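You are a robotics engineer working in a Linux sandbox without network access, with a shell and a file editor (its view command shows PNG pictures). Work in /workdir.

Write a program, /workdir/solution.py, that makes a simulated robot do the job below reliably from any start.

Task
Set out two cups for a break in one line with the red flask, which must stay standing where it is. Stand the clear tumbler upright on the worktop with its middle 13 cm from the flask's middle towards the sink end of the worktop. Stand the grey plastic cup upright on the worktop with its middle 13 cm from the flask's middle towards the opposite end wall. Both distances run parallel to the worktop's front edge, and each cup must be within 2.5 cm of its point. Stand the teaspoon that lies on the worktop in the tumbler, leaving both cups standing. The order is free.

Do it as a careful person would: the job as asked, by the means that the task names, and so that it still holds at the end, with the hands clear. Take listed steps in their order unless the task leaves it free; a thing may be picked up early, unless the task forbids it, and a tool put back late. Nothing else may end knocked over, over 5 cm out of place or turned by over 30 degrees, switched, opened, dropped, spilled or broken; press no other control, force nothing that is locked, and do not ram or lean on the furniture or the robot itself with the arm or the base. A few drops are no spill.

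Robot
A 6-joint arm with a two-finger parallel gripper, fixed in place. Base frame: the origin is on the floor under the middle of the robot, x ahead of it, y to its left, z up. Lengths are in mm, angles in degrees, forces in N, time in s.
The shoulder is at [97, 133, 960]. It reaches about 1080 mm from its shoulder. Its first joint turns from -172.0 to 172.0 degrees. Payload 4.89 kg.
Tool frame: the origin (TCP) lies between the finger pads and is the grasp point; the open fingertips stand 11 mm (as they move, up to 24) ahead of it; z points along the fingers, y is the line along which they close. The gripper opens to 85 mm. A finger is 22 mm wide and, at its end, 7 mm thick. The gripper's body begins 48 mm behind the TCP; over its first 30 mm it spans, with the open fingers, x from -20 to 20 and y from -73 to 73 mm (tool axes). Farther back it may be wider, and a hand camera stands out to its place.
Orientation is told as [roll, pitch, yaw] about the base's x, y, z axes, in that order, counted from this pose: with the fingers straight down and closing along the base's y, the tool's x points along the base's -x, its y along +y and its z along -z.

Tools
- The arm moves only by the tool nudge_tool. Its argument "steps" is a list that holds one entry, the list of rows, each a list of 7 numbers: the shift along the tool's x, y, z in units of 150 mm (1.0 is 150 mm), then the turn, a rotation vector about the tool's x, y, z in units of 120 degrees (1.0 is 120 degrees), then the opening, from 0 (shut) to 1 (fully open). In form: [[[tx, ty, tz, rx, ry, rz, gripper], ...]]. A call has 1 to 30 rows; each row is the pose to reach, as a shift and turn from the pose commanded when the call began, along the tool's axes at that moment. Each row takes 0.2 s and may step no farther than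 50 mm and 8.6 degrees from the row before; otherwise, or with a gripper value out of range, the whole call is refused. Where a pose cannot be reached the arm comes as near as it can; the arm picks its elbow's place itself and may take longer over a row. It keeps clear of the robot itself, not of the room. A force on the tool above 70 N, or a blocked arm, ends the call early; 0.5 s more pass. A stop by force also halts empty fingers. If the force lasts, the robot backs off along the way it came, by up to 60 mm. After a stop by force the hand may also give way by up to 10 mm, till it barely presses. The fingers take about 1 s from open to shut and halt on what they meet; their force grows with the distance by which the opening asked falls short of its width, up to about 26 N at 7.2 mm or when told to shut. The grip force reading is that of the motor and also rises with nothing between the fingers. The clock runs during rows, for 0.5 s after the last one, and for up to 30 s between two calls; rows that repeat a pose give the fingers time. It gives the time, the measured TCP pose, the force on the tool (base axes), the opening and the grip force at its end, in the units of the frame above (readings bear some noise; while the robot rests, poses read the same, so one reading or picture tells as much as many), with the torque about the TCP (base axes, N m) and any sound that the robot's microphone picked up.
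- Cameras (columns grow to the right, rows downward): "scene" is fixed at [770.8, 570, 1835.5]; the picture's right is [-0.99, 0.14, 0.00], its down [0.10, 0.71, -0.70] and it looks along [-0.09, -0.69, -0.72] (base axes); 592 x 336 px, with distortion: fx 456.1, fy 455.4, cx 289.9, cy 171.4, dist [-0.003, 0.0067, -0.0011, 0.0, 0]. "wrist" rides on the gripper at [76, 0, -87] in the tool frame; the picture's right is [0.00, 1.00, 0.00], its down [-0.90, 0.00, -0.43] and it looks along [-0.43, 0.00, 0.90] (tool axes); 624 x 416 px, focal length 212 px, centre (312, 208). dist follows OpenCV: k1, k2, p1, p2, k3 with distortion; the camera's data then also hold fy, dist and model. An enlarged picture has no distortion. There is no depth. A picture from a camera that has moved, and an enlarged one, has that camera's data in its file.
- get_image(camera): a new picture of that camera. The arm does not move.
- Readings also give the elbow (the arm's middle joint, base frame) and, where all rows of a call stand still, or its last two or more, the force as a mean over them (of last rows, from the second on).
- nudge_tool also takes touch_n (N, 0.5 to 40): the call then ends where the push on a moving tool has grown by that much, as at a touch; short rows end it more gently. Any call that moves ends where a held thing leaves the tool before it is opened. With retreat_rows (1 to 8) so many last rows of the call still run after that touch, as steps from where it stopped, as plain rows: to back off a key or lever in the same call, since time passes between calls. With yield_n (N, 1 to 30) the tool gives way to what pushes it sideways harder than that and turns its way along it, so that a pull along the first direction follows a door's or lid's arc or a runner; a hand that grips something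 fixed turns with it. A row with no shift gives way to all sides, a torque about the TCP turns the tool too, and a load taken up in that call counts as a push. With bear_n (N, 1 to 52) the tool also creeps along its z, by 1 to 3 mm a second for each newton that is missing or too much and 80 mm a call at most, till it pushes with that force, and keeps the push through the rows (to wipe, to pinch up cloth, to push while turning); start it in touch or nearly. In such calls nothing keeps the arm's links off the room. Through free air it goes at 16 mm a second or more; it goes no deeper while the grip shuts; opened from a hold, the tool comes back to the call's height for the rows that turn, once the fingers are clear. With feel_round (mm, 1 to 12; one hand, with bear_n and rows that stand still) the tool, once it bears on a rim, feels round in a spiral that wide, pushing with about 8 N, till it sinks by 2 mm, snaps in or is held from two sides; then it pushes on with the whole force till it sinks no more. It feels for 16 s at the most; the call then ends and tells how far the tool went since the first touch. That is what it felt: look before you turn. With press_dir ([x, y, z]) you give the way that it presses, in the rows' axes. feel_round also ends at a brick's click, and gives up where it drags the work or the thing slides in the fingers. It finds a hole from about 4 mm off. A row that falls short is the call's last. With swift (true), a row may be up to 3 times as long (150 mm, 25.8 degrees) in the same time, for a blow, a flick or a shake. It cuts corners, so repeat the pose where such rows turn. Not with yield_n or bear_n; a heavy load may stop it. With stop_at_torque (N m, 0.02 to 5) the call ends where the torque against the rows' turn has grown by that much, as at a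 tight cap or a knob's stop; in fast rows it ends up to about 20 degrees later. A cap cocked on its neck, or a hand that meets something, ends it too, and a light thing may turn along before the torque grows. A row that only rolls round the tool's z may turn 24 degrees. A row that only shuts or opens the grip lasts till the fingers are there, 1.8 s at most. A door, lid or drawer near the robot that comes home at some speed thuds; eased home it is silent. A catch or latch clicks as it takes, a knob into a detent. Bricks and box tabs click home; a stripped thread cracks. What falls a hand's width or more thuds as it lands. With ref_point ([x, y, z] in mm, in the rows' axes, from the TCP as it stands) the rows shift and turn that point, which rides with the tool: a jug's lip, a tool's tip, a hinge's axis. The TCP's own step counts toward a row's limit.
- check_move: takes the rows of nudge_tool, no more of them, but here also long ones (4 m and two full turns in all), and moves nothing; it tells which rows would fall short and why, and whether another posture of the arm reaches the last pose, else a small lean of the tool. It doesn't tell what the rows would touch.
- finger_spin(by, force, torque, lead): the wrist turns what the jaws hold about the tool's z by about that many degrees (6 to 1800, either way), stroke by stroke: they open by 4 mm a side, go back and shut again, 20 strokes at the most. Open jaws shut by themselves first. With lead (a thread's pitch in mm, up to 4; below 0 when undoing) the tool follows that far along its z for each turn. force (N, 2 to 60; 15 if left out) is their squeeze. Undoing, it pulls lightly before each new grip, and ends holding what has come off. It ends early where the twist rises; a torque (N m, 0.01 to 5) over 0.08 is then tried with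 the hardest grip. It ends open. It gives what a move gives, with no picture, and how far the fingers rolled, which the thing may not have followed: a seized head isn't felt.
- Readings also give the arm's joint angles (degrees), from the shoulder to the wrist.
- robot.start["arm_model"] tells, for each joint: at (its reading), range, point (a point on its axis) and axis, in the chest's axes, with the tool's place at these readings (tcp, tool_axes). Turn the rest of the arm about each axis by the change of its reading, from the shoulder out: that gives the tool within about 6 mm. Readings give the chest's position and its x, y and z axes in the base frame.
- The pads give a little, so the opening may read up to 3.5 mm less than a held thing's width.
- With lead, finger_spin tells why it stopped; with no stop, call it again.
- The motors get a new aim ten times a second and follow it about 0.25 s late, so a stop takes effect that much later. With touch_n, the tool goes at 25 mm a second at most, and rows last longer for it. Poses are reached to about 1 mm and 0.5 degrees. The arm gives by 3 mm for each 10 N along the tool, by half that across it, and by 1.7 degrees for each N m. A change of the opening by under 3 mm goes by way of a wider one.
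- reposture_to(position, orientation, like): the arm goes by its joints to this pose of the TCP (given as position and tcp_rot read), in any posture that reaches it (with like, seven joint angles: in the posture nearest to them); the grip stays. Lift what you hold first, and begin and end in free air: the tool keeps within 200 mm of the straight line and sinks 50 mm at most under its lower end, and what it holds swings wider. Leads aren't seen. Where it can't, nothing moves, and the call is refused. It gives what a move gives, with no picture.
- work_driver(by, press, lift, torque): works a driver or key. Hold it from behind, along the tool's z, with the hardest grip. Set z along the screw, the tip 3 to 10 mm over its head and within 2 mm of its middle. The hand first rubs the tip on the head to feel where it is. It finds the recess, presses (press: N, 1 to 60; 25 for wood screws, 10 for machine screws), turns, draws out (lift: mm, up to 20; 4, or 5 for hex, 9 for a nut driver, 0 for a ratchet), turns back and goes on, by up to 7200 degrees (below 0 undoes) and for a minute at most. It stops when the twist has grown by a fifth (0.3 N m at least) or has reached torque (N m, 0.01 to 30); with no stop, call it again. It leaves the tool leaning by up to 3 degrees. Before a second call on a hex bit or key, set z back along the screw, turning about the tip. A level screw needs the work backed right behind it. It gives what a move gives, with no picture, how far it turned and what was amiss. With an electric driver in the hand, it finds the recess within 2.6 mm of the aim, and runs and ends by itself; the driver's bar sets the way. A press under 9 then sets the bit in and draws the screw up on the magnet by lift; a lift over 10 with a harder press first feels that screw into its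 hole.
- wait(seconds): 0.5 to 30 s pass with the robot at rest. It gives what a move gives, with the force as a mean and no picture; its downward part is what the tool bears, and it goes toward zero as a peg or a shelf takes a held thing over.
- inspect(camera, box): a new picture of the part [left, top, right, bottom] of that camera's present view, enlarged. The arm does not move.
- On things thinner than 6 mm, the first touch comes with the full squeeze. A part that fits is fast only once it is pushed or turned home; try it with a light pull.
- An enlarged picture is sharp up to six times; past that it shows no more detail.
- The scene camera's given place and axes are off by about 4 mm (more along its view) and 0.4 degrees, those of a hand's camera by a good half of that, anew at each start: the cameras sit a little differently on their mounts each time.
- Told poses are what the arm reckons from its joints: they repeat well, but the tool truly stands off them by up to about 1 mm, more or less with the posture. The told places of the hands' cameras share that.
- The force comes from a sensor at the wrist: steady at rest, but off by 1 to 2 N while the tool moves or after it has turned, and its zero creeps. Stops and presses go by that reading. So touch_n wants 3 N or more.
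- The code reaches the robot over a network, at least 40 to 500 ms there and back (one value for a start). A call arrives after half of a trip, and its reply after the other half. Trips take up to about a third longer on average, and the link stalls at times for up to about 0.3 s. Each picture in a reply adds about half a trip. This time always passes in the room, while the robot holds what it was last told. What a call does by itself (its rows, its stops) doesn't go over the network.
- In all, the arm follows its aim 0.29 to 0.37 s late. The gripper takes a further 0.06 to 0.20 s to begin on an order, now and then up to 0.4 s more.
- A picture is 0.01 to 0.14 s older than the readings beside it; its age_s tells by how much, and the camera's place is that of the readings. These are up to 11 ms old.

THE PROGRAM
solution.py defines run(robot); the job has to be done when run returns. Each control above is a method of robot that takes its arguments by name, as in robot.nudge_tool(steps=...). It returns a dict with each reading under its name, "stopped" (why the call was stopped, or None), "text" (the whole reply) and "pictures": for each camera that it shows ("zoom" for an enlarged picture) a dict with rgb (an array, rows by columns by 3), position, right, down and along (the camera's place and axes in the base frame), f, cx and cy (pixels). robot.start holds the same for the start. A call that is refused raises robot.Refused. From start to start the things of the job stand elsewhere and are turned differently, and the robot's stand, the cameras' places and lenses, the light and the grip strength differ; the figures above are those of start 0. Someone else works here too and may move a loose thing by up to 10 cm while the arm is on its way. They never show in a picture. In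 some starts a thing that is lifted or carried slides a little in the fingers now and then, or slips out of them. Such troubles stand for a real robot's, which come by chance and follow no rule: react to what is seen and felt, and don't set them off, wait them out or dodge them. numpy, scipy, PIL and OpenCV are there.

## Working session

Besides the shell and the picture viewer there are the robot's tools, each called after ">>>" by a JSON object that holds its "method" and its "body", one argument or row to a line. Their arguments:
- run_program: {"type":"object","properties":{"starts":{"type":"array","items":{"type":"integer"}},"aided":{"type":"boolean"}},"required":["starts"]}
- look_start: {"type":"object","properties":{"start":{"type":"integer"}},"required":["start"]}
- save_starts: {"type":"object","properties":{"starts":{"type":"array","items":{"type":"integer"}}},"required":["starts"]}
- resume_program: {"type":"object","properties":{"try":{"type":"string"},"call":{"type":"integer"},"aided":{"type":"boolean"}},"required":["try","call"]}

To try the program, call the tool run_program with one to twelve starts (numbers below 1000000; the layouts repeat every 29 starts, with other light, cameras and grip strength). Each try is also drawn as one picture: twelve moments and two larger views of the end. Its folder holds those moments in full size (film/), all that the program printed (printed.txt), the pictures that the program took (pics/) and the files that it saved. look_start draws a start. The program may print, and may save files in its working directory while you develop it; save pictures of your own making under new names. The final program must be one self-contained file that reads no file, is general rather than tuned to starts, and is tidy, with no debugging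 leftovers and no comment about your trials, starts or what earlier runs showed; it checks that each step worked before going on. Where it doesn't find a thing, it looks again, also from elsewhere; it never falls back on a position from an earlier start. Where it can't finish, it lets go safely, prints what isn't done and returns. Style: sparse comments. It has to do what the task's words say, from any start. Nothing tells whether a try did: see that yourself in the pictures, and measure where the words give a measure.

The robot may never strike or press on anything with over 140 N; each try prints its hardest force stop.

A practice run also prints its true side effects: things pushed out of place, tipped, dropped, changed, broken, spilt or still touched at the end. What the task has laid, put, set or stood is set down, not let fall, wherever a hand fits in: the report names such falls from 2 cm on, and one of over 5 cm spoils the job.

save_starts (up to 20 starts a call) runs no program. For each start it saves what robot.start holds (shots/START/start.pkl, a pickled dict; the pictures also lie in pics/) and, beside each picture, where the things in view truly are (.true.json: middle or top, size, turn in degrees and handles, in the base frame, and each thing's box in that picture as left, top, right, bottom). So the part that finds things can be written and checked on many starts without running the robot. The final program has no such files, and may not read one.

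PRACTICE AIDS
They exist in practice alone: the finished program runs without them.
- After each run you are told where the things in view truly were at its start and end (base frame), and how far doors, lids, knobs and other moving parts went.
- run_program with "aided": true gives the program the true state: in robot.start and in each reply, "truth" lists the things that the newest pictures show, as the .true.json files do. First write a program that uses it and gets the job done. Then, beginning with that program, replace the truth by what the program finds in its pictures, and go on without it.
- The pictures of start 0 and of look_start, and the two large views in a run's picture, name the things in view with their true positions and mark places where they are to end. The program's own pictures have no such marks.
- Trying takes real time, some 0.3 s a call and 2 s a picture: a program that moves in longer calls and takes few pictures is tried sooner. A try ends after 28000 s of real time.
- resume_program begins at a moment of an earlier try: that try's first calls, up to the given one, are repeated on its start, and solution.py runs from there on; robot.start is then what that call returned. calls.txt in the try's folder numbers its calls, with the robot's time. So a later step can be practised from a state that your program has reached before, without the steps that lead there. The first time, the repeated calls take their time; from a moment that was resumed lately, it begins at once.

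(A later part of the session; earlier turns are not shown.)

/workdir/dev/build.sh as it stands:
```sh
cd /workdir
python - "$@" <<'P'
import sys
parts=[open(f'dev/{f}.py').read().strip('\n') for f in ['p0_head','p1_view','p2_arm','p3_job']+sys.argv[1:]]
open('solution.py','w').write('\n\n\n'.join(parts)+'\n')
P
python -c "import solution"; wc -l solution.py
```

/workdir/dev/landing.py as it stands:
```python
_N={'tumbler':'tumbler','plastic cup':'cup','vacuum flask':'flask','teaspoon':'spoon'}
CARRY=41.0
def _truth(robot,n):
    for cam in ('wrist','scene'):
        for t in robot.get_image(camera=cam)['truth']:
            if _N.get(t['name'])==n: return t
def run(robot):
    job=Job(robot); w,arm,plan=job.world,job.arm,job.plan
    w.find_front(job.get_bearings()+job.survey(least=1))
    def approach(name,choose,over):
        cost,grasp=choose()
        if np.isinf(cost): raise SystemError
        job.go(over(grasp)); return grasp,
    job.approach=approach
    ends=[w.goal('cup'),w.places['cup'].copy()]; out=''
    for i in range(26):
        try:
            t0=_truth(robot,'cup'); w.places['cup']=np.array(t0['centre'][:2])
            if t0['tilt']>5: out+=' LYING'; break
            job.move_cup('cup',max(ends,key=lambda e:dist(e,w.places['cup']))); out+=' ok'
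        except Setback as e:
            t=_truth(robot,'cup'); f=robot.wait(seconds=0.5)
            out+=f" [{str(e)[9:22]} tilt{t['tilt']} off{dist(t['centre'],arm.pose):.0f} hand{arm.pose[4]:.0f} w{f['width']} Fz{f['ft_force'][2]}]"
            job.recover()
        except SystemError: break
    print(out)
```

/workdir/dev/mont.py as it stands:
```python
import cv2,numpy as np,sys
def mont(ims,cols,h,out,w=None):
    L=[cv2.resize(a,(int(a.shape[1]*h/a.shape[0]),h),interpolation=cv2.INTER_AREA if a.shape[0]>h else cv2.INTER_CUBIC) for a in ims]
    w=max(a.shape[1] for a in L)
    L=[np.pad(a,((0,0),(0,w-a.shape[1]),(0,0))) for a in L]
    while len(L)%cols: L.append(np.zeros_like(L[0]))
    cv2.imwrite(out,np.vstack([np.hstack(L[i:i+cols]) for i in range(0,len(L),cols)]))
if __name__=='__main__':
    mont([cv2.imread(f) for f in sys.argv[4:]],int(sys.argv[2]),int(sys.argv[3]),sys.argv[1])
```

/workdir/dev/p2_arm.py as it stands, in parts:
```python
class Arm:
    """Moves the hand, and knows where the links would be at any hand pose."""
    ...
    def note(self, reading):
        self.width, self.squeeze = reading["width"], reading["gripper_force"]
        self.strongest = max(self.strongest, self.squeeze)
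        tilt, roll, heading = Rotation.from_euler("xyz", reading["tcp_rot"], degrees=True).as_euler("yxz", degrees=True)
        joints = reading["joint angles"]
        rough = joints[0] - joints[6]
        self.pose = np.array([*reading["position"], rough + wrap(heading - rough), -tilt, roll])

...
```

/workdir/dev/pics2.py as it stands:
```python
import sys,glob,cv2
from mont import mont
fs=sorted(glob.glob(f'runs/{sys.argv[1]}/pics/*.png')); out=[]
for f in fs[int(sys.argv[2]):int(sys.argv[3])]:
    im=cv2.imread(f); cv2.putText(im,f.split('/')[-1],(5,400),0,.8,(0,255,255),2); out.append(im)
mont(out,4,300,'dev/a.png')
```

>>> {"method": "run_program", "body": {
  "starts": [142,28,21,44,7],
  "aided": true
}}

```text
start 142: the program ran to its end; ended at 55 s after 28 calls; force stops 0; side effects: beaker tipped; picture: runs/023_start142/film.png
truly, at the start (base frame, mm): tumbler middle [699.0, -175.0, 896.0], turned 127.0 degrees; right worktop top [437.0, -748.0, 850.0], turned -135.0 degrees; plastic cup middle [515.0, -431.0, 900.0], turned -68.0 degrees; teaspoon middle [638.0, -345.0, 857.0], turned 103.0 degrees; vacuum flask middle [866.0, -352.0, 976.0], turned -135.0 degrees; flask cup middle [866.0, -352.0, 1082.0], turned -135.0 degrees
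truly, at the end (base frame, mm): tumbler middle [699.0, -175.0, 896.0], turned 127.0 degrees; right worktop top [437.0, -748.0, 850.0], turned -135.0 degrees; plastic cup middle [670.0, -552.0, 883.0], turned -34.0 degrees; teaspoon middle [638.0, -345.0, 857.0], turned 103.0 degrees; glass top [699.0, -175.0, 862.0], turned 127.0 degrees; vacuum flask middle [866.0, -352.0, 976.0], turned -135.0 degrees; flask cup middle [866.0, -352.0, 1082.0], turned -135.0 degrees; dish rack middle [330.0, -717.0, 913.0], turned -135.0 degrees
 ok [thing slipped tilt44 off30 hand-0 w59.1 Fz0.2] LYING

start 28: the program ran to its end; ended at 164 s after 74 calls; force stops 0; side effects: beaker tipped; picture: runs/023_start28/film.png
truly, at the start (base frame, mm): tumbler middle [690.0, -174.0, 896.0], turned 71.0 degrees; right worktop top [437.0, -677.0, 850.0], turned -135.0 degrees; plastic cup middle [529.0, -492.0, 900.0], turned 119.0 degrees; teaspoon middle [642.0, -314.0, 857.0], turned -10.0 degrees; glass top [690.0, -174.0, 862.0], turned 71.0 degrees; vacuum flask middle [956.0, -334.0, 976.0], turned -135.0 degrees; dish rack middle [257.0, -719.0, 913.0], turned -135.0 degrees
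truly, at the end (base frame, mm): tumbler middle [690.0, -174.0, 896.0], turned 71.0 degrees; right worktop top [437.0, -677.0, 850.0], turned -135.0 degrees; plastic cup middle [561.0, -372.0, 883.0], turned -86.0 degrees; teaspoon middle [642.0, -314.0, 857.0], turned -10.0 degrees; vacuum flask middle [956.0, -334.0, 976.0], turned -135.0 degrees; dish rack middle [257.0, -719.0, 913.0], turned -135.0 degrees
 ok [thing slipped tilt9 off16 hand10 w59.2 Fz1.4] ok ok ok [thing slipped tilt85 off94 hand10 w59.2 Fz1.3] LYING

start 21: the program ran to its end; ended at 494 s after 213 calls; force stops 0; side effects: beaker tipped; picture: runs/023_start21/film.png
truly, at the start (base frame, mm): tumbler middle [672.0, -74.0, 896.0], turned 96.0 degrees; right worktop top [402.0, -783.0, 850.0], turned -135.0 degrees; plastic cup middle [533.0, -489.0, 900.0], turned 116.0 degrees; teaspoon middle [679.0, -307.0, 857.0], turned -31.0 degrees; vacuum flask middle [833.0, -486.0, 976.0], turned -135.0 degrees; dish rack middle [277.0, -770.0, 913.0], turned -135.0 degrees
truly, at the end (base frame, mm): tumbler middle [672.0, -74.0, 896.0], turned 96.0 degrees; right worktop top [402.0, -783.0, 850.0], turned -135.0 degrees; plastic cup middle [535.0, -567.0, 883.0], turned 163.0 degrees; teaspoon middle [679.0, -307.0, 857.0], turned -31.0 degrees; vacuum flask middle [833.0, -486.0, 976.0], turned -135.0 degrees; flask cup middle [833.0, -486.0, 1082.0], turned -135.0 degrees; dish rack middle [277.0, -770.0, 913.0], turned -135.0 degrees
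 ok ok ok ok [thing slipped tilt1 off1 hand5 w59.2 Fz-0.3] ok ok ok ok ok ok ok ok ok ok ok ok ok [thing slipped tilt85 off79 hand5 w59.2 Fz-0.7] LYING

start 44: the program ran to its end; ended at 457 s after 203 calls; force stops 0; side effects: beaker tipped; picture: runs/023_start44/film.png
truly, at the start (base frame, mm): tumbler middle [698.0, -51.0, 896.0], turned 59.0 degrees; right worktop top [437.0, -748.0, 850.0], turned -135.0 degrees; plastic cup middle [638.0, -462.0, 900.0], turned -70.0 degrees; teaspoon middle [723.0, -243.0, 857.0], turned 28.0 degrees; vacuum flask middle [896.0, -460.0, 976.0], turned -135.0 degrees; dish rack middle [331.0, -716.0, 913.0], turned -135.0 degrees
truly, at the end (base frame, mm): tumbler middle [698.0, -51.0, 896.0], turned 59.0 degrees; right worktop top [437.0, -748.0, 850.0], turned -135.0 degrees; plastic cup middle [759.0, -528.0, 883.0], turned -120.0 degrees; teaspoon middle [723.0, -243.0, 857.0], turned 28.0 degrees; vacuum flask middle [896.0, -460.0, 976.0], turned -135.0 degrees; flask cup middle [896.0, -460.0, 1082.0], turned -135.0 degrees; dish rack middle [331.0, -716.0, 913.0], turned -135.0 degrees
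 ok ok ok ok ok ok ok ok ok ok ok ok ok [thing slipped tilt2 off33 hand15 w59.2 Fz0.1] ok ok ok [thing slipped tilt85 off137 hand15 w59.2 Fz0.1] LYING

start 7: the program ran to its end; ended at 691 s after 288 calls; force stops 0; side effects: none; picture: runs/023_start7/film.png
truly, at the start (base frame, mm): tumbler middle [757.0, -127.0, 896.0], turned 127.0 degrees; right worktop top [402.0, -783.0, 850.0], turned -135.0 degrees; plastic cup middle [530.0, -230.0, 900.0], turned 120.0 degrees; teaspoon middle [647.0, -286.0, 857.0], turned 175.0 degrees; glass top [757.0, -127.0, 862.0], turned 127.0 degrees; vacuum flask middle [828.0, -303.0, 976.0], turned -135.0 degrees; flask cup middle [828.0, -303.0, 1082.0], turned -135.0 degrees
truly, at the end (base frame, mm): tumbler middle [757.0, -127.0, 896.0], turned 127.0 degrees; plastic cup middle [739.0, -397.0, 900.0], turned -77.0 degrees; teaspoon middle [647.0, -286.0, 857.0], turned 175.0 degrees; glass top [757.0, -127.0, 862.0], turned 127.0 degrees; vacuum flask middle [828.0, -303.0, 976.0], turned -135.0 degrees; flask cup middle [828.0, -303.0, 1082.0], turned -135.0 degrees
 ok ok ok ok ok [thing slipped tilt0 off32 hand0 w59.1 Fz-0.4] ok ok ok ok ok ok [thing slipped tilt0 off100 hand-0 w59.1 Fz-0.1] [thing slipped tilt0 off23 hand-0 w59.1 Fz-0.5] ok ok [thing slipped tilt0 off56 hand0 w59.1 Fz-0.3] ok ok ok ok ok ok ok ok ok
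```

```bash
cd /workdir && sed -i 's/^CARRY=.*/CARRY=18.0/' dev/landing.py && python - <<'E'
s=open('dev/landing.py').read()
s=s.replace("    ends=[","""    rel=job.release; lows=[]
    def release(): lows.append(arm.pose[2]-job.hold.origin[2]); rel()
    job.release=release
    ends=[""").replace("out+=' ok'","out+=f' ok{lows[-1]:.0f}'")
open('dev/landing.py','w').write(s)
E
bash dev/build.sh landing
```

```text
1179 solution.py
```

>>> {"method": "run_program", "body": {
  "starts": [142,28,21,44,7],
  "aided": true
}}

```text
start 142: the program ran to its end; ended at 612 s after 291 calls; force stops 0; side effects: none; picture: runs/024_start142/film.png
truly, at the start (base frame, mm): tumbler middle [699.0, -175.0, 896.0], turned 127.0 degrees; right worktop top [437.0, -748.0, 850.0], turned -135.0 degrees; plastic cup middle [515.0, -431.0, 900.0], turned -68.0 degrees; teaspoon middle [638.0, -345.0, 857.0], turned 103.0 degrees; vacuum flask middle [866.0, -352.0, 976.0], turned -135.0 degrees; flask cup middle [866.0, -352.0, 1082.0], turned -135.0 degrees
truly, at the end (base frame, mm): tumbler middle [699.0, -175.0, 896.0], turned 127.0 degrees; right worktop top [437.0, -748.0, 850.0], turned -135.0 degrees; plastic cup middle [778.0, -448.0, 900.0], turned -171.0 degrees; teaspoon middle [638.0, -345.0, 857.0], turned 103.0 degrees; vacuum flask middle [866.0, -352.0, 976.0], turned -135.0 degrees; flask cup middle [866.0, -352.0, 1082.0], turned -135.0 degrees
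 ok1 ok0 ok1 ok1 ok17 [thing slipped tilt0 off74 hand-0 w58.9 Fz1.1] ok1 ok1 [thing slipped tilt0 off90 hand-0 w59.1 Fz-0.9] ok1 ok-10 ok-6 ok1 ok0 ok0 ok-2 ok17 ok1 ok18 ok1 ok1 ok18 ok0 ok18 ok1 ok0

start 28: the program ran to its end; ended at 634 s after 293 calls; force stops 0; side effects: none; picture: runs/024_start28/film.png
truly, at the start (base frame, mm): tumbler middle [690.0, -174.0, 896.0], turned 71.0 degrees; right worktop top [437.0, -677.0, 850.0], turned -135.0 degrees; plastic cup middle [529.0, -492.0, 900.0], turned 119.0 degrees; teaspoon middle [642.0, -314.0, 857.0], turned -10.0 degrees; glass top [690.0, -174.0, 862.0], turned 71.0 degrees; vacuum flask middle [956.0, -334.0, 976.0], turned -135.0 degrees; dish rack middle [257.0, -719.0, 913.0], turned -135.0 degrees
truly, at the end (base frame, mm): tumbler middle [690.0, -174.0, 896.0], turned 71.0 degrees; right worktop top [437.0, -677.0, 850.0], turned -135.0 degrees; plastic cup middle [525.0, -499.0, 900.0], turned -159.0 degrees; teaspoon middle [642.0, -314.0, 857.0], turned -10.0 degrees; vacuum flask middle [956.0, -334.0, 976.0], turned -135.0 degrees; dish rack middle [257.0, -719.0, 913.0], turned -135.0 degrees; side plate middle [497.0, -917.0, 860.0], turned -135.0 degrees
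 ok18 ok-13 ok-5 ok17 ok0 ok-11 ok20 ok2 ok0 ok1 ok1 ok-3 ok1 ok-9 ok0 ok1 ok-4 ok0 ok0 ok-8 ok19 ok1 ok19 ok1 ok-2 ok19

start 21: the program ran to its end; ended at 629 s after 290 calls; force stops 0; side effects: none; picture: runs/024_start21/film.png
truly, at the start (base frame, mm): tumbler middle [672.0, -74.0, 896.0], turned 96.0 degrees; right worktop top [402.0, -783.0, 850.0], turned -135.0 degrees; plastic cup middle [533.0, -489.0, 900.0], turned 116.0 degrees; teaspoon middle [679.0, -307.0, 857.0], turned -31.0 degrees; vacuum flask middle [833.0, -486.0, 976.0], turned -135.0 degrees; dish rack middle [277.0, -770.0, 913.0], turned -135.0 degrees
truly, at the end (base frame, mm): tumbler middle [672.0, -74.0, 896.0], turned 96.0 degrees; right worktop top [402.0, -783.0, 850.0], turned -135.0 degrees; plastic cup middle [741.0, -577.0, 900.0], turned -26.0 degrees; teaspoon middle [679.0, -307.0, 857.0], turned -31.0 degrees; vacuum flask middle [833.0, -486.0, 976.0], turned -135.0 degrees; flask cup middle [833.0, -486.0, 1082.0], turned -135.0 degrees
 ok20 ok-0 ok1 ok1 ok2 [thing slipped tilt0 off102 hand6 w59.2 Fz-0.5] ok2 ok0 ok1 [thing slipped tilt0 off68 hand5 w59.2 Fz0.8] ok17 ok2 ok1 ok1 [thing slipped tilt0 off90 hand5 w59.2 Fz-1.0] ok1 [thing slipped tilt0 off102 hand5 w59.2 Fz1.0] ok2 ok1 ok0 ok0 ok-10 ok0 [thing slipped tilt1 off54 hand5 w59.2 Fz1.3] ok0 ok1

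start 44: the program ran to its end; ended at 618 s after 290 calls; force stops 0; side effects: none; picture: runs/024_start44/film.png
truly, at the start (base frame, mm): tumbler middle [698.0, -51.0, 896.0], turned 59.0 degrees; right worktop top [437.0, -748.0, 850.0], turned -135.0 degrees; plastic cup middle [638.0, -462.0, 900.0], turned -70.0 degrees; teaspoon middle [723.0, -243.0, 857.0], turned 28.0 degrees; vacuum flask middle [896.0, -460.0, 976.0], turned -135.0 degrees; dish rack middle [331.0, -716.0, 913.0], turned -135.0 degrees
truly, at the end (base frame, mm): tumbler middle [698.0, -51.0, 896.0], turned 59.0 degrees; plastic cup middle [808.0, -552.0, 900.0], turned -26.0 degrees; teaspoon middle [723.0, -243.0, 857.0], turned 28.0 degrees; vacuum flask middle [896.0, -460.0, 976.0], turned -135.0 degrees; flask cup middle [896.0, -460.0, 1082.0], turned -135.0 degrees; side plate middle [572.0, -913.0, 860.0], turned -135.0 degrees
 ok-0 ok1 ok1 ok1 ok1 ok1 ok-3 ok2 ok-6 ok1 ok1 ok1 [thing slipped tilt0 off99 hand15 w59.2 Fz0.1] ok-0 ok1 ok0 ok-0 ok1 ok0 ok1 ok0 ok-1 ok1 ok1 ok1 ok-0

start 7: the program ran to its end; ended at 675 s after 288 calls; force stops 0; side effects: none; picture: runs/024_start7/film.png
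truly, at the start (base frame, mm): tumbler middle [757.0, -127.0, 896.0], turned 127.0 degrees; right worktop top [402.0, -783.0, 850.0], turned -135.0 degrees; plastic cup middle [530.0, -230.0, 900.0], turned 120.0 degrees; teaspoon middle [647.0, -286.0, 857.0], turned 175.0 degrees; glass top [757.0, -127.0, 862.0], turned 127.0 degrees; vacuum flask middle [828.0, -303.0, 976.0], turned -135.0 degrees; flask cup middle [828.0, -303.0, 1082.0], turned -135.0 degrees
truly, at the end (base frame, mm): tumbler middle [757.0, -127.0, 896.0], turned 127.0 degrees; right worktop top [402.0, -783.0, 850.0], turned -135.0 degrees; plastic cup middle [712.0, -401.0, 900.0], turned 146.0 degrees; teaspoon middle [647.0, -286.0, 857.0], turned 175.0 degrees; glass top [757.0, -127.0, 862.0], turned 127.0 degrees; vacuum flask middle [828.0, -303.0, 976.0], turned -135.0 degrees; flask cup middle [828.0, -303.0, 1082.0], turned -135.0 degrees
 ok1 ok1 ok0 ok0 ok1 ok2 ok-5 ok19 ok-5 ok1 ok-9 ok1 ok0 ok-6 ok-6 ok-4 ok-0 ok19 [thing slipped tilt0 off81 hand-0 w59.1 Fz0.6] ok0 ok1 ok1 ok4 ok-6 ok1 ok18
```

```bash
cd /workdir && sed "/^_N/!s/'cup'/'tumbler'/g; s/range(26)/range(18)/" dev/landing.py > dev/landing_t.py && bash dev/build.sh landing_t
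```

```text
1179 solution.py
```

>>> {"method": "run_program", "body": {
  "starts": [145,119,131,43,28,21,143,124],
  "aided": true
}}

```text
start 145: the program ran to its end; ended at 462 s after 205 calls; force stops 0; side effects: none; picture: runs/025_start145/film.png
truly, at the start (base frame, mm): tumbler middle [871.0, -48.0, 896.0], turned -137.0 degrees; right worktop top [472.0, -713.0, 850.0], turned -135.0 degrees; plastic cup middle [643.0, -313.0, 900.0], turned -8.0 degrees; teaspoon middle [806.0, -230.0, 857.0], turned -6.0 degrees; vacuum flask middle [784.0, -418.0, 976.0], turned -135.0 degrees; dish rack middle [386.0, -661.0, 913.0], turned -135.0 degrees
truly, at the end (base frame, mm): tumbler middle [871.0, -52.0, 896.0], turned -13.0 degrees; plastic cup middle [643.0, -313.0, 900.0], turned -8.0 degrees; teaspoon middle [806.0, -230.0, 857.0], turned -6.0 degrees; glass top [871.0, -52.0, 862.0], turned -13.0 degrees; vacuum flask middle [784.0, -418.0, 976.0], turned -136.0 degrees
 ok20 ok-6 ok16 ok20 ok1 ok-0 ok0 ok1 ok19 ok0 ok7 ok1 ok0 ok1 ok20 ok-3 ok-0 ok19

start 119: the program ran to its end; ended at 411 s after 205 calls; force stops 0; side effects: none; picture: runs/025_start119/film.png
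truly, at the start (base frame, mm): tumbler middle [729.0, -230.0, 896.0], turned 66.0 degrees; right worktop top [402.0, -783.0, 850.0], turned -135.0 degrees; plastic cup middle [215.0, -520.0, 900.0], turned -122.0 degrees; teaspoon middle [613.0, -153.0, 857.0], turned 82.0 degrees; glass top [729.0, -230.0, 862.0], turned 66.0 degrees; vacuum flask middle [535.0, -430.0, 976.0], turned -135.0 degrees; flask cup middle [535.0, -430.0, 1082.0], turned -135.0 degrees
truly, at the end (base frame, mm): tumbler middle [729.0, -228.0, 896.0], turned 3.0 degrees; right worktop top [402.0, -783.0, 850.0], turned -135.0 degrees; plastic cup middle [215.0, -520.0, 900.0], turned -122.0 degrees; teaspoon middle [613.0, -153.0, 857.0], turned 82.0 degrees; glass top [729.0, -228.0, 862.0], turned 3.0 degrees; vacuum flask middle [535.0, -430.0, 976.0], turned -135.0 degrees; flask cup middle [535.0, -430.0, 1082.0], turned -135.0 degrees
 ok0 ok0 ok0 ok8 ok1 ok1 ok0 ok19 ok5 ok19 ok0 ok0 ok0 ok9 ok0 ok3 ok6 ok0

start 131: the program ran to its end; ended at 454 s after 202 calls; force stops 0; side effects: none; picture: runs/025_start131/film.png
truly, at the start (base frame, mm): tumbler middle [698.0, -51.0, 896.0], turned 59.0 degrees; right worktop top [437.0, -748.0, 850.0], turned -135.0 degrees; plastic cup middle [638.0, -462.0, 900.0], turned -70.0 degrees; teaspoon middle [723.0, -243.0, 857.0], turned 28.0 degrees; glass top [698.0, -51.0, 862.0], turned 59.0 degrees; vacuum flask middle [896.0, -460.0, 976.0], turned -135.0 degrees; dish rack middle [331.0, -716.0, 913.0], turned -135.0 degrees
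truly, at the end (base frame, mm): tumbler middle [703.0, -48.0, 896.0], turned -22.0 degrees; plastic cup middle [638.0, -462.0, 900.0], turned -70.0 degrees; teaspoon middle [723.0, -243.0, 857.0], turned 28.0 degrees; glass top [703.0, -48.0, 862.0], turned -22.0 degrees; vacuum flask middle [896.0, -460.0, 976.0], turned -135.0 degrees
 ok1 ok1 ok1 ok16 ok1 ok-0 ok2 ok-0 ok1 ok1 ok4 ok0 ok2 ok1 ok19 ok2 ok6 ok2

start 43: the program ran to its end; ended at 420 s after 202 calls; force stops 0; side effects: none; picture: runs/025_start43/film.png
truly, at the start (base frame, mm): tumbler middle [898.0, -218.0, 896.0], turned 99.0 degrees; right worktop top [437.0, -748.0, 850.0], turned -135.0 degrees; plastic cup middle [678.0, -389.0, 900.0], turned -63.0 degrees; teaspoon middle [602.0, -233.0, 857.0], turned 99.0 degrees; glass top [898.0, -218.0, 862.0], turned 99.0 degrees; vacuum flask middle [816.0, -502.0, 976.0], turned -135.0 degrees
truly, at the end (base frame, mm): tumbler middle [912.0, -414.0, 896.0], turned 51.0 degrees; right worktop top [437.0, -748.0, 850.0], turned -135.0 degrees; plastic cup middle [678.0, -389.0, 900.0], turned -63.0 degrees; teaspoon middle [602.0, -233.0, 857.0], turned 99.0 degrees; glass top [912.0, -414.0, 862.0], turned 51.0 degrees; vacuum flask middle [816.0, -502.0, 976.0], turned -135.0 degrees; flask cup middle [816.0, -502.0, 1082.0], turned -135.0 degrees
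 [rs did not cl tilt0 off86 hand20 w85.3 Fz-0.4] ok19 ok-5 ok1 ok1 ok1 ok1 ok0 ok1 ok-4 ok1 ok-2 ok19 ok19 ok0 ok1 ok1 ok0

start 28: the program ran to its end; ended at 446 s after 205 calls; force stops 0; side effects: none; picture: runs/025_start28/film.png
truly, at the start (base frame, mm): tumbler middle [690.0, -174.0, 896.0], turned 71.0 degrees; right worktop top [437.0, -677.0, 850.0], turned -135.0 degrees; plastic cup middle [529.0, -492.0, 900.0], turned 119.0 degrees; teaspoon middle [642.0, -314.0, 857.0], turned -10.0 degrees; glass top [690.0, -174.0, 862.0], turned 71.0 degrees; vacuum flask middle [956.0, -334.0, 976.0], turned -135.0 degrees; dish rack middle [257.0, -719.0, 913.0], turned -135.0 degrees
truly, at the end (base frame, mm): tumbler middle [689.0, -174.0, 896.0], turned 101.0 degrees; plastic cup middle [529.0, -492.0, 900.0], turned 119.0 degrees; teaspoon middle [642.0, -314.0, 857.0], turned -10.0 degrees; glass top [689.0, -174.0, 862.0], turned 101.0 degrees; vacuum flask middle [956.0, -334.0, 976.0], turned -135.0 degrees; flask cup middle [956.0, -334.0, 1082.0], turned -135.0 degrees
 ok18 ok3 ok-0 ok1 ok1 ok0 ok19 ok1 ok1 ok1 ok1 ok2 ok1 ok0 ok1 ok-0 ok-0 ok1

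start 21: the program ran to its end; ended at 457 s after 202 calls; force stops 0; side effects: none; picture: runs/025_start21/film.png
truly, at the start (base frame, mm): tumbler middle [672.0, -74.0, 896.0], turned 96.0 degrees; right worktop top [402.0, -783.0, 850.0], turned -135.0 degrees; plastic cup middle [533.0, -489.0, 900.0], turned 116.0 degrees; teaspoon middle [679.0, -307.0, 857.0], turned -31.0 degrees; vacuum flask middle [833.0, -486.0, 976.0], turned -135.0 degrees; dish rack middle [277.0, -770.0, 913.0], turned -135.0 degrees
truly, at the end (base frame, mm): tumbler middle [670.0, -74.0, 896.0], turned 59.0 degrees; right worktop top [402.0, -783.0, 850.0], turned -135.0 degrees; plastic cup middle [533.0, -489.0, 900.0], turned 116.0 degrees; teaspoon middle [679.0, -307.0, 857.0], turned -31.0 degrees; vacuum flask middle [833.0, -486.0, 976.0], turned -135.0 degrees
 ok4 ok-0 ok1 ok4 ok18 ok6 ok-1 ok7 ok18 ok4 ok1 ok18 ok2 ok1 ok6 ok18 ok-0 ok3

start 143: the program ran to its end; ended at 462 s after 199 calls; force stops 0; side effects: none; picture: runs/025_start143/film.png
truly, at the start (base frame, mm): tumbler middle [759.0, -132.0, 896.0], turned -11.0 degrees; right worktop top [402.0, -783.0, 850.0], turned -135.0 degrees; plastic cup middle [588.0, -421.0, 900.0], turned 152.0 degrees; teaspoon middle [639.0, -241.0, 857.0], turned -24.0 degrees; vacuum flask middle [802.0, -470.0, 976.0], turned -135.0 degrees; flask cup middle [802.0, -470.0, 1082.0], turned -135.0 degrees
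truly, at the end (base frame, mm): tumbler middle [895.0, -378.0, 896.0], turned -81.0 degrees; right worktop top [402.0, -783.0, 850.0], turned -135.0 degrees; plastic cup middle [588.0, -421.0, 900.0], turned 152.0 degrees; teaspoon middle [639.0, -241.0, 857.0], turned -24.0 degrees; glass top [895.0, -378.0, 862.0], turned -81.0 degrees; vacuum flask middle [802.0, -470.0, 976.0], turned -135.0 degrees; flask cup middle [802.0, -470.0, 1082.0], turned -135.0 degrees
 [rs did not cl tilt0 off82 hand15 w85.2 Fz0.2] ok1 ok3 ok19 ok18 ok-0 ok4 ok-0 ok1 ok0 ok1 ok20 ok19 ok1 ok1 ok1 ok1 ok3

start 124: the program ran to its end; ended at 409 s after 199 calls; force stops 0; side effects: none; picture: runs/025_start124/film.png
truly, at the start (base frame, mm): tumbler middle [876.0, -264.0, 896.0], turned -76.0 degrees; right worktop top [437.0, -748.0, 850.0], turned -135.0 degrees; plastic cup middle [388.0, -490.0, 900.0], turned -55.0 degrees; teaspoon middle [601.0, -269.0, 857.0], turned 86.0 degrees; glass top [876.0, -264.0, 862.0], turned -76.0 degrees; vacuum flask middle [559.0, -546.0, 976.0], turned -135.0 degrees; flask cup middle [559.0, -546.0, 1082.0], turned -135.0 degrees; dish rack middle [238.0, -809.0, 913.0], turned -135.0 degrees
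truly, at the end (base frame, mm): tumbler middle [652.0, -457.0, 896.0], turned -138.0 degrees; right worktop top [437.0, -748.0, 850.0], turned -135.0 degrees; plastic cup middle [388.0, -490.0, 900.0], turned -55.0 degrees; teaspoon middle [601.0, -269.0, 857.0], turned 86.0 degrees; glass top [652.0, -457.0, 862.0], turned -138.0 degrees; vacuum flask middle [559.0, -546.0, 976.0], turned -135.0 degrees; flask cup middle [559.0, -546.0, 1082.0], turned -135.0 degrees
 [rs did not cl tilt0 off58 hand0 w85.1 Fz-0.2] ok0 ok19 ok2 ok3 ok-0 ok1 ok1 ok1 ok3 ok4 ok3 ok18 ok1 ok2 ok3 ok3 ok18
```

```bash
cd /workdir && python - <<'E'
s=open('dev/landing_t.py').read()
s=s.replace("""        for t in robot.get_image(camera=cam)['truth']:
""","""        seen=robot.get_image(camera=cam)['truth']
        for t in seen:
""")
s=s.replace("def run(robot):\n","""def run(robot):
    last=[None]; note=Arm.note
    def spy(self,r):
        note(self,r)
        for t in r.get('truth',[]):
            if t['name']=='vacuum flask' and (t['centre'],t['yaw'],t['tilt'])!=last[0]:
                last[0]=(t['centre'],t['yaw'],t['tilt']); print(r['clock'],last[0],self.pose.round(),r['ft_force'],r['width'],r.get('stopped'))
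    Arm.note=spy
""")
open('dev/landing_f.py','w').write(s)
E
bash dev/build.sh landing_f
```

```text
1187 solution.py
```

>>> {"method": "run_program", "body": {
  "starts": [145],
  "aided": true
}}

```text
start 145: the program ran to its end; ended at 451 s after 203 calls; force stops 0; side effects: vacuum flask tipped; vacuum flask was pushed out of place; picture: runs/026_start145/film.png
truly, at the start (base frame, mm): tumbler middle [871.0, -48.0, 896.0], turned -137.0 degrees; right worktop top [472.0, -713.0, 850.0], turned -135.0 degrees; plastic cup middle [643.0, -313.0, 900.0], turned -8.0 degrees; teaspoon middle [806.0, -230.0, 857.0], turned -6.0 degrees; vacuum flask middle [784.0, -418.0, 976.0], turned -135.0 degrees; dish rack middle [386.0, -661.0, 913.0], turned -135.0 degrees
truly, at the end (base frame, mm): tumbler middle [875.0, -49.0, 896.0], turned -141.0 degrees; plastic cup middle [643.0, -313.0, 900.0], turned -8.0 degrees; teaspoon middle [800.0, -232.0, 857.0], turned -8.0 degrees; glass top [875.0, -49.0, 862.0], turned -141.0 degrees; vacuum flask middle [1201.0, -323.0, 887.0], turned 178.0 degrees; flask cup middle [1206.0, -218.0, 886.0], turned 178.0 degrees
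0.0 ([784.0, -418.0, 976.0], -135.0, 0) [ 318. -364. 1115.    0.   -0.    0.] [0.0, 0.0, 0.0] 85.2 None
155.2 ([1200.0, -323.0, 887.0], 178.0, 90) [872. -47. 944. -12.  10.   0.] [0.3, 0.1, -2.7] 77.1 None
156.6 ([1201.0, -323.0, 887.0], 178.0, 90) [873. -47. 939. -13.  10.   0.] [0.0, 0.1, -2.4] 77.1 None
 ok1 ok-3 ok17 ok0 ok-2 ok-0 ok18 ok1 ok19 ok-0 ok1 ok18 ok17 ok-3 ok-3 ok-4 ok19 ok19
```

View /workdir/runs/026_start145/film.png

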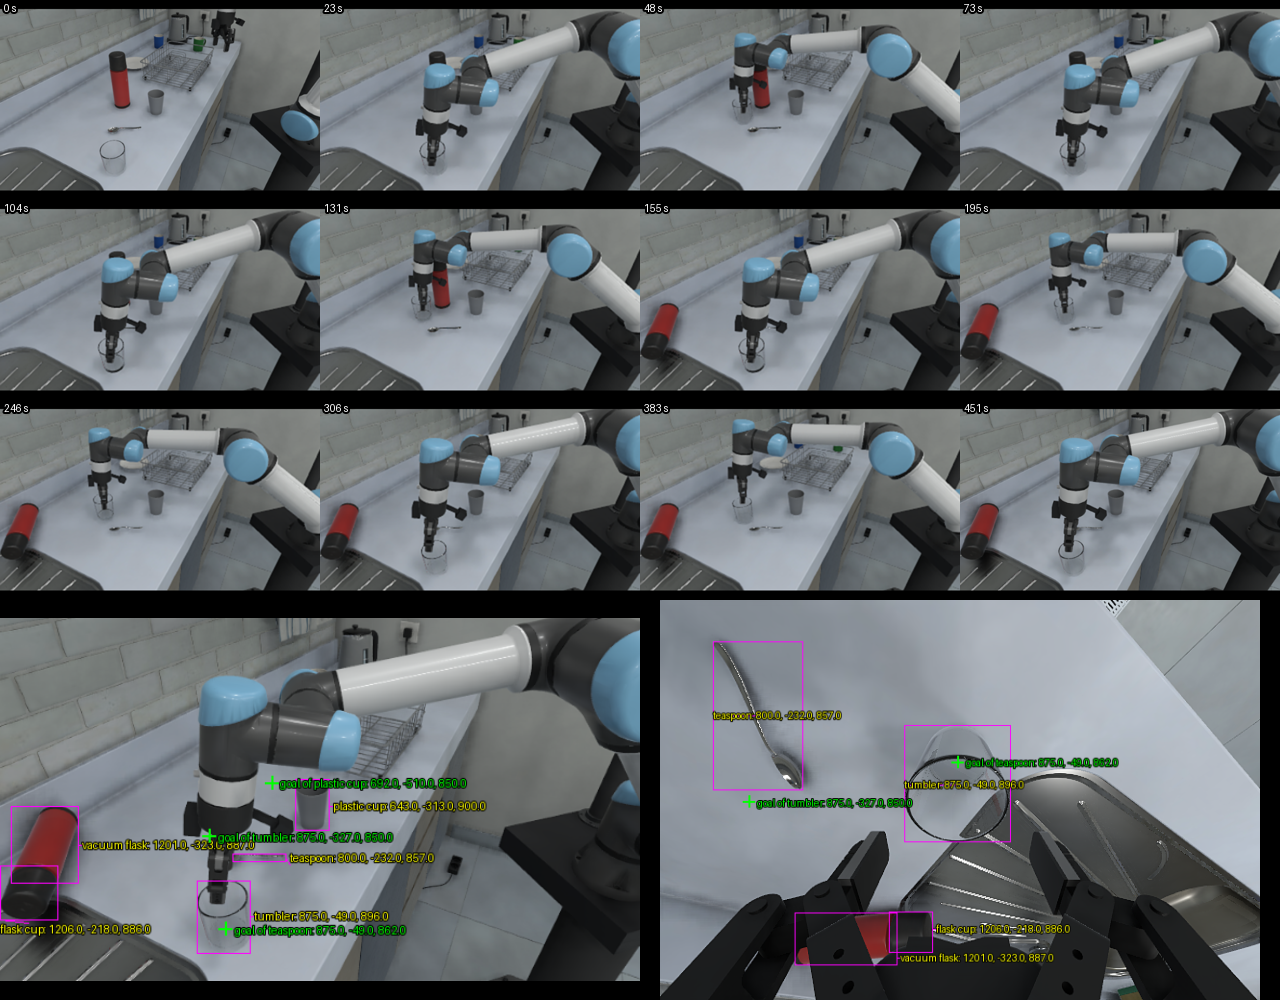

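```bash
cd /workdir && bash dev/build.sh; sed -n 1,80p runs/026_start145/calls.txt | tr '\n' ';'; python dev/pics2.py 026_start145 4 16
```

```text
1148 solution.py
1 3.6 s nudge_tool;2 3.7 s get_image;3 4.1 s get_image;4 7.5 s nudge_tool;5 7.7 s get_image;6 11.2 s get_image;7 15.7 s nudge_tool;8 17.3 s nudge_tool;9 20.9 s nudge_tool;10 22.9 s nudge_tool;11 24.7 s nudge_tool;12 30.5 s nudge_tool;13 31.9 s nudge_tool;14 34.8 s nudge_tool;15 36.6 s nudge_tool;16 38.8 s nudge_tool;17 38.9 s get_image;18 41.0 s nudge_tool;19 42.6 s nudge_tool;20 46.2 s nudge_tool;21 48.0 s nudge_tool;22 49.9 s nudge_tool;23 55.0 s nudge_tool;24 56.4 s nudge_tool;25 59.5 s nudge_tool;26 61.4 s nudge_tool;27 63.6 s nudge_tool;28 63.7 s get_image;29 65.9 s nudge_tool;30 67.5 s nudge_tool;31 71.1 s nudge_tool;32 73.1 s nudge_tool;33 75.8 s nudge_tool;34 81.6 s nudge_tool;35 82.9 s nudge_tool;36 84.2 s nudge_tool;37 85.8 s nudge_tool;38 88.0 s nudge_tool;39 88.2 s get_image;40 90.3 s nudge_tool;41 92.0 s nudge_tool;42 95.4 s nudge_tool;43 97.2 s nudge_tool;44 99.0 s nudge_tool;45 104.3 s nudge_tool;46 105.7 s nudge_tool;47 108.5 s nudge_tool;48 110.1 s nudge_tool;49 112.3 s nudge_tool;50 112.5 s get_image;51 114.6 s nudge_tool;52 116.2 s nudge_tool;53 119.8 s nudge_tool;54 121.6 s nudge_tool;55 123.5 s nudge_tool;56 129.3 s nudge_tool;57 130.8 s nudge_tool;58 133.9 s nudge_tool;59 135.8 s nudge_tool;60 138.0 s nudge_tool;61 138.1 s get_image;62 140.2 s nudge_tool;63 141.9 s nudge_tool;64 145.5 s nudge_tool;65 147.5 s nudge_tool;66 149.3 s nudge_tool;67 155.2 s nudge_tool;68 156.6 s nudge_tool;69 159.4 s nudge_tool;70 161.0 s nudge_tool;71 163.3 s nudge_tool;72 163.4 s get_image;73 165.5 s nudge_tool;74 167.1 s nudge_tool;75 170.6 s nudge_tool;76 172.3 s nudge_tool;77 174.2 s nudge_tool;78 180.7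 s nudge_tool;79 181.9 s nudge_tool;80 183.6 s nudge_tool;
```

View /workdir/dev/a.png

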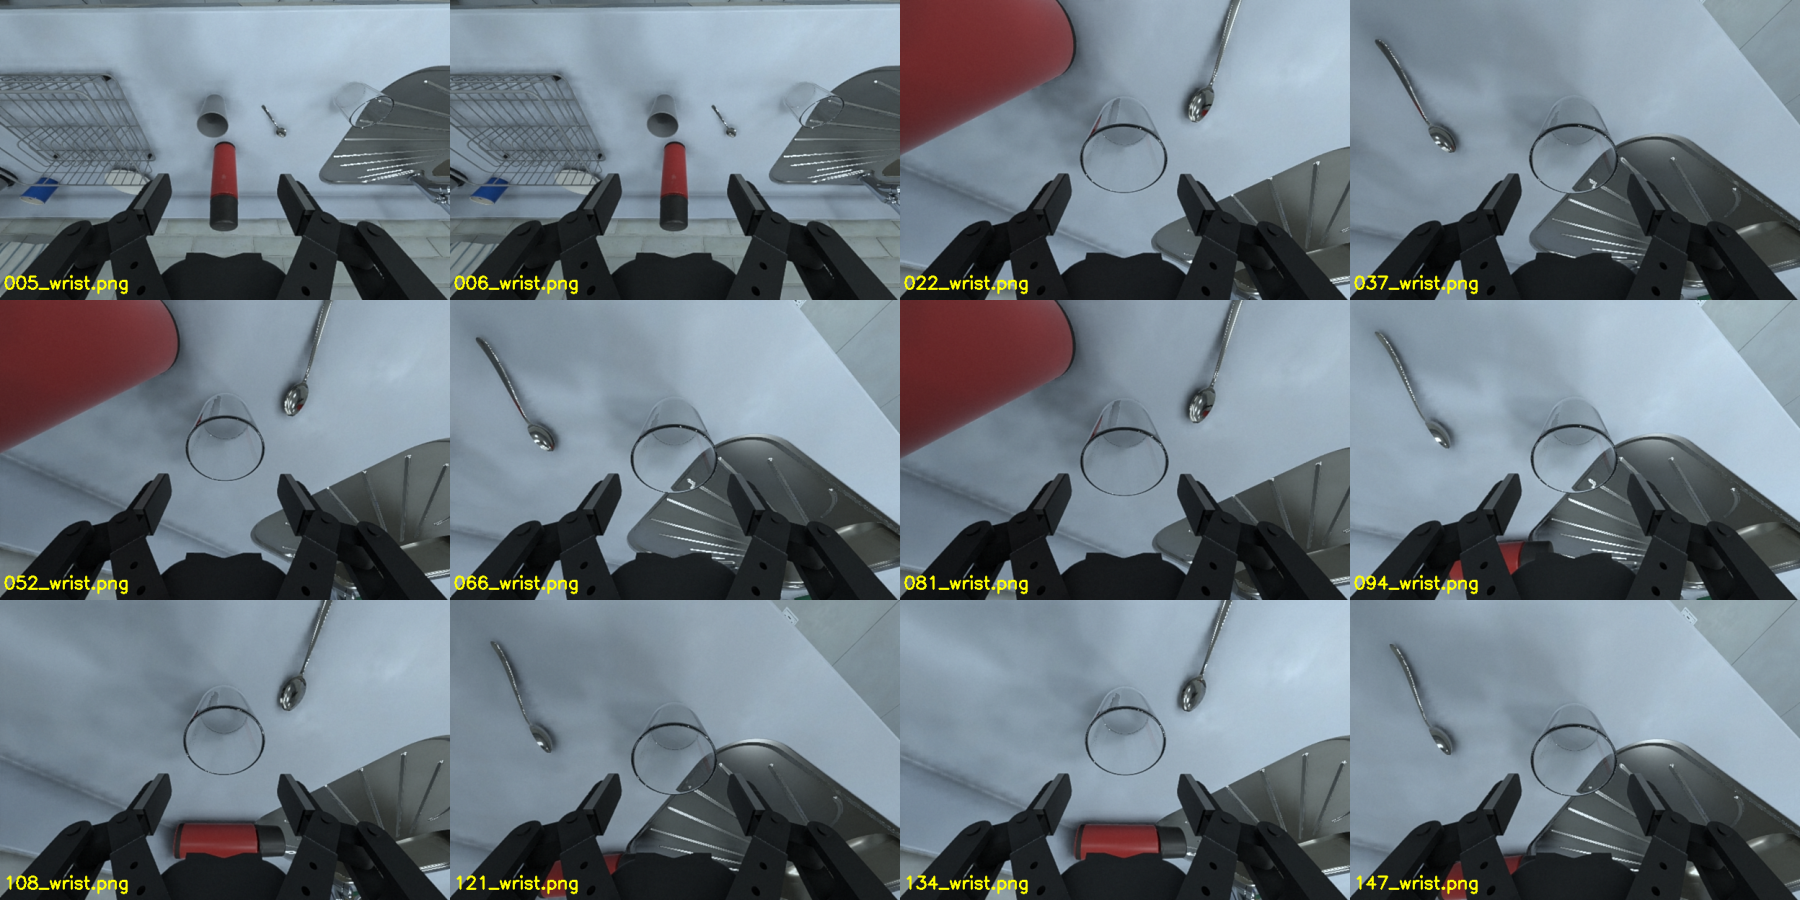

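```bash
cd /workdir && export OMP_NUM_THREADS=1 OPENBLAS_NUM_THREADS=1; sed -n 1,30p dev/mc.py; cat runs/026_start145/pics/081_wrist.json; python - <<'E'
import pickle,numpy as np
s=pickle.load(open('shots/0/start.pkl','rb')); print(s['arm_model'])
E
```

```text
from data import *
import time,collections
mode,N=sys.argv[1],int(sys.argv[2]); F=S.unit([45,-45])
DEP=[368,390,490,200,361,571,525,319,297,291,403,319,298,245,452,473,326,361,235]
def setup(s):
    st=pickle.load(open(f'shots/{s}/start.pkl','rb'))
    class Rb: start=st; Refused=KeyboardInterrupt
    j=S.Job(Rb); w=j.world
    T={t['name']:t for f in glob.glob(f'shots/{s}/pics/*.true.json') for t in json.load(open(f))['things']}
    for k,n in NAMES.items(): w.places[n]=np.array(T[k]['centre'][:2]+[T[k]['yaw']]*(n=='spoon'))
    w.frame=F; w.origin=w.places['flask']-DEP[s]*F[1]
    u=min(-210,(w.places['cup']-w.origin)@F[0]-70); w.rack=w.origin+np.array([u-210,257])@F
    return j
def ok(w,n):
    P=w.posts([n]); me=w.posts([m for m in w.places if m!=n])
    return (S.dist(me[:,None],P)-P[:,2]-me[:,2:3]).min()>2 and (w.depth(me)-me[:,2]).min()>5 and (w.depth(me)+me[:,2]).max()<630 and (w.from_rack(me[:,:3]*[1,1,0])-me[:,2]).min()>3
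C=collections.Counter()
for i in (range(N) if len(sys.argv)<4 else map(int,sys.argv[3:])):
    rng=np.random.default_rng(i); s=i%19; j=setup(s); w,pl,a=j.world,j.plan,j.arm; t=time.time()
    if mode=='drop':
        for n in S.CUPS: w.places[n]=w.goal(n)
        while 1:
            w.places['spoon']=np.r_[w.goal('tumbler')+(rng.normal(size=2)*60+[-30,-70])@F,rng.uniform(0,360)]
            if ok(w,'spoon'): break
    elif mode=='move':
        n=rng.choice(['spoon','spoon','cup','tumbler']); p=w.places[n].copy()
        while 1:
            w.places[n][:2]=p[:2]+rng.uniform(50,100)*S.unit(rng.uniform(0,360))
            if ok(w,n): break
    rel={n:[*(F@(p[:2]-w.places['flask'])).round().astype(int).tolist(),*S.wrap(p[2:]-45).round().tolist()] for n,p in w.places.items() if n!='flask' and(mode!='drop' or n=='spoon')}
{"position": [787.2, -330.2, 1044.3], "right": [0.0083, 1.0, -0.0024], "down": [0.816, -0.0054, 0.5781], "along": [0.5781, -0.0068, -0.816], "f": 211.6, "cx": 312.0, "cy": 208.0, "age_s": 0.043}{'at': [-15.37, -8.08, 0.0, 91.9, 83.88, 89.99, -15.39], 'range': [[-170.0, 170.0], [-95.0, 112.0], [0.0, 0.0], [2.0, 164.0], [-66.0, 273.0], [-170.0, 170.0], [-175.0, 175.0]], 'point': [[60.0, 0.0, 0.0], [96.6, 133.1, 0.0], [96.6, 133.1, 0.0], [4.3, 22.6, 420.8], [380.1, -80.7, 463.0], [413.7, 41.8, 463.0], [510.2, 15.3, 363.1]], 'axis': [[0.0, 0.0, 1.0], [0.265, 0.9643, 0.0], [0.0, 0.0, 0.0], [0.265, 0.9643, 0.0], [-0.265, -0.9643, 0.0], [-0.9643, 0.265, -0.001], [0.001, -0.0001, -1.0]], 'slides': [False, False, False, False, False, False, False], 'tcp': [510.4, 15.2, 221.0], 'tool_axes': [[-1.0, -0.0003, -0.001], [-0.0003, 1.0, -0.0001], [0.001, -0.0001, -1.0]]}
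```

```bash
cd /workdir && python - <<'E'
import cv2,glob,numpy as np
fs=sorted(glob.glob('runs/026_start145/film/*.png')); print(fs)
ims=[cv2.imread(fs[i]) for i in (2,5)]; print(ims[0].shape)
cv2.imwrite('dev/b.png',np.hstack([cv2.resize(i[10:250,130:380],None,fx=3.4,fy=3.4,interpolation=cv2.INTER_CUBIC) for i in ims]))
E
```

```text
['runs/026_start145/film/00_0s.png', 'runs/026_start145/film/01_23s.png', 'runs/026_start145/film/02_48s.png', 'runs/026_start145/film/03_73s.png', 'runs/026_start145/film/04_104s.png', 'runs/026_start145/film/05_131s.png', 'runs/026_start145/film/06_155s.png', 'runs/026_start145/film/07_195s.png', 'runs/026_start145/film/08_246s.png', 'runs/026_start145/film/09_306s.png', 'runs/026_start145/film/10_383s.png', 'runs/026_start145/film/11_451s.png']
(400, 640, 3)
```

View /workdir/dev/b.png

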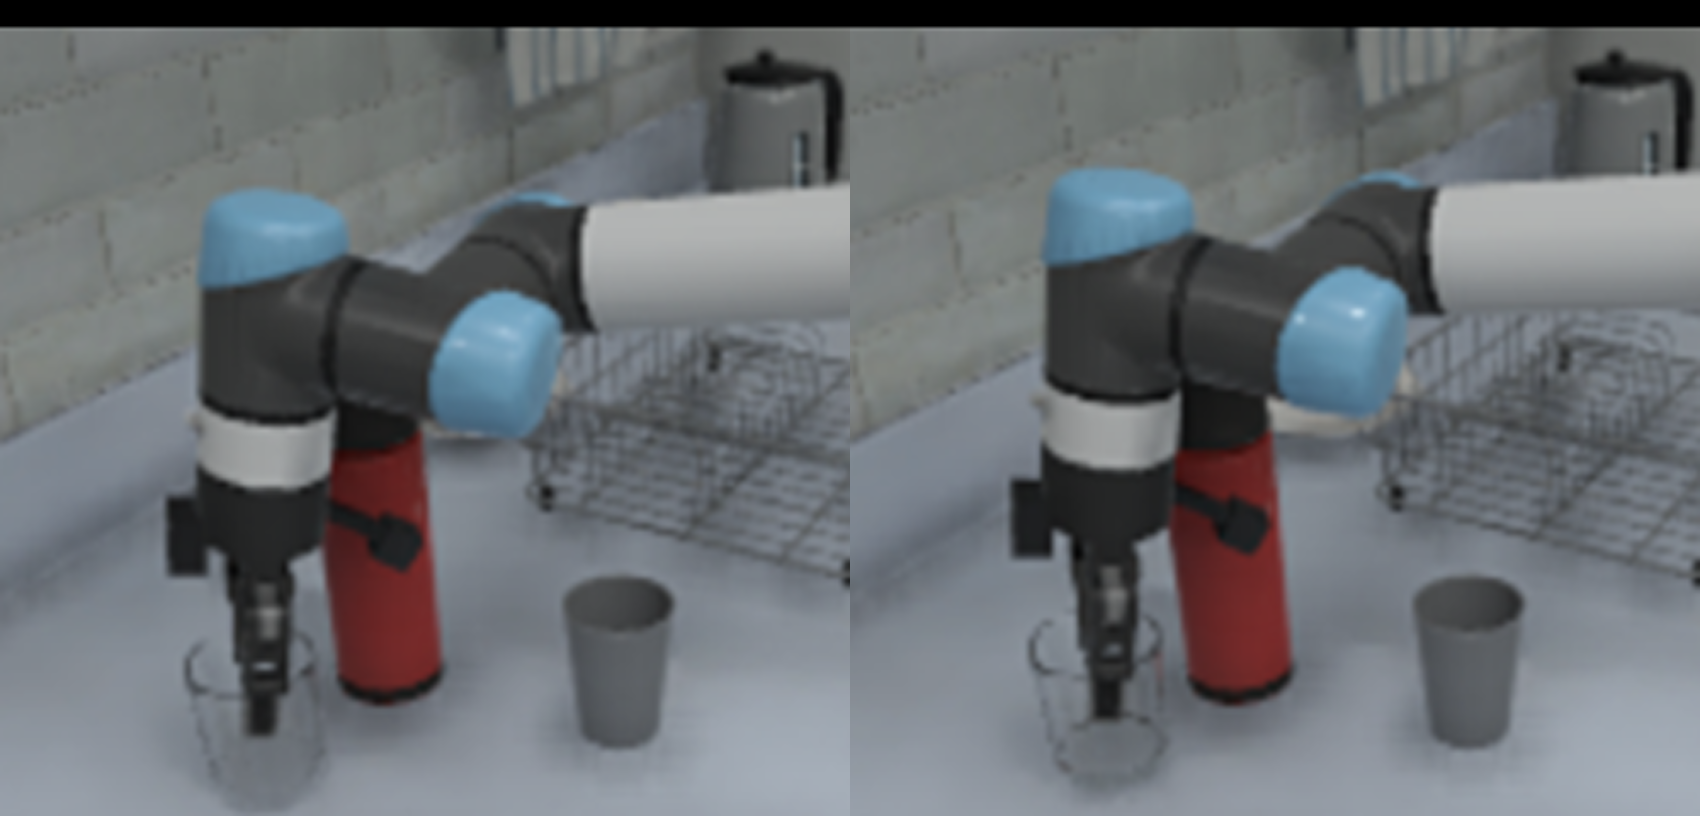

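>>> {"method": "save_starts", "body": {
  "starts": [145]
}}

```text
shots/145: start.pkl, pics/000_scene.true.json, pics/000_wrist.true.json
```

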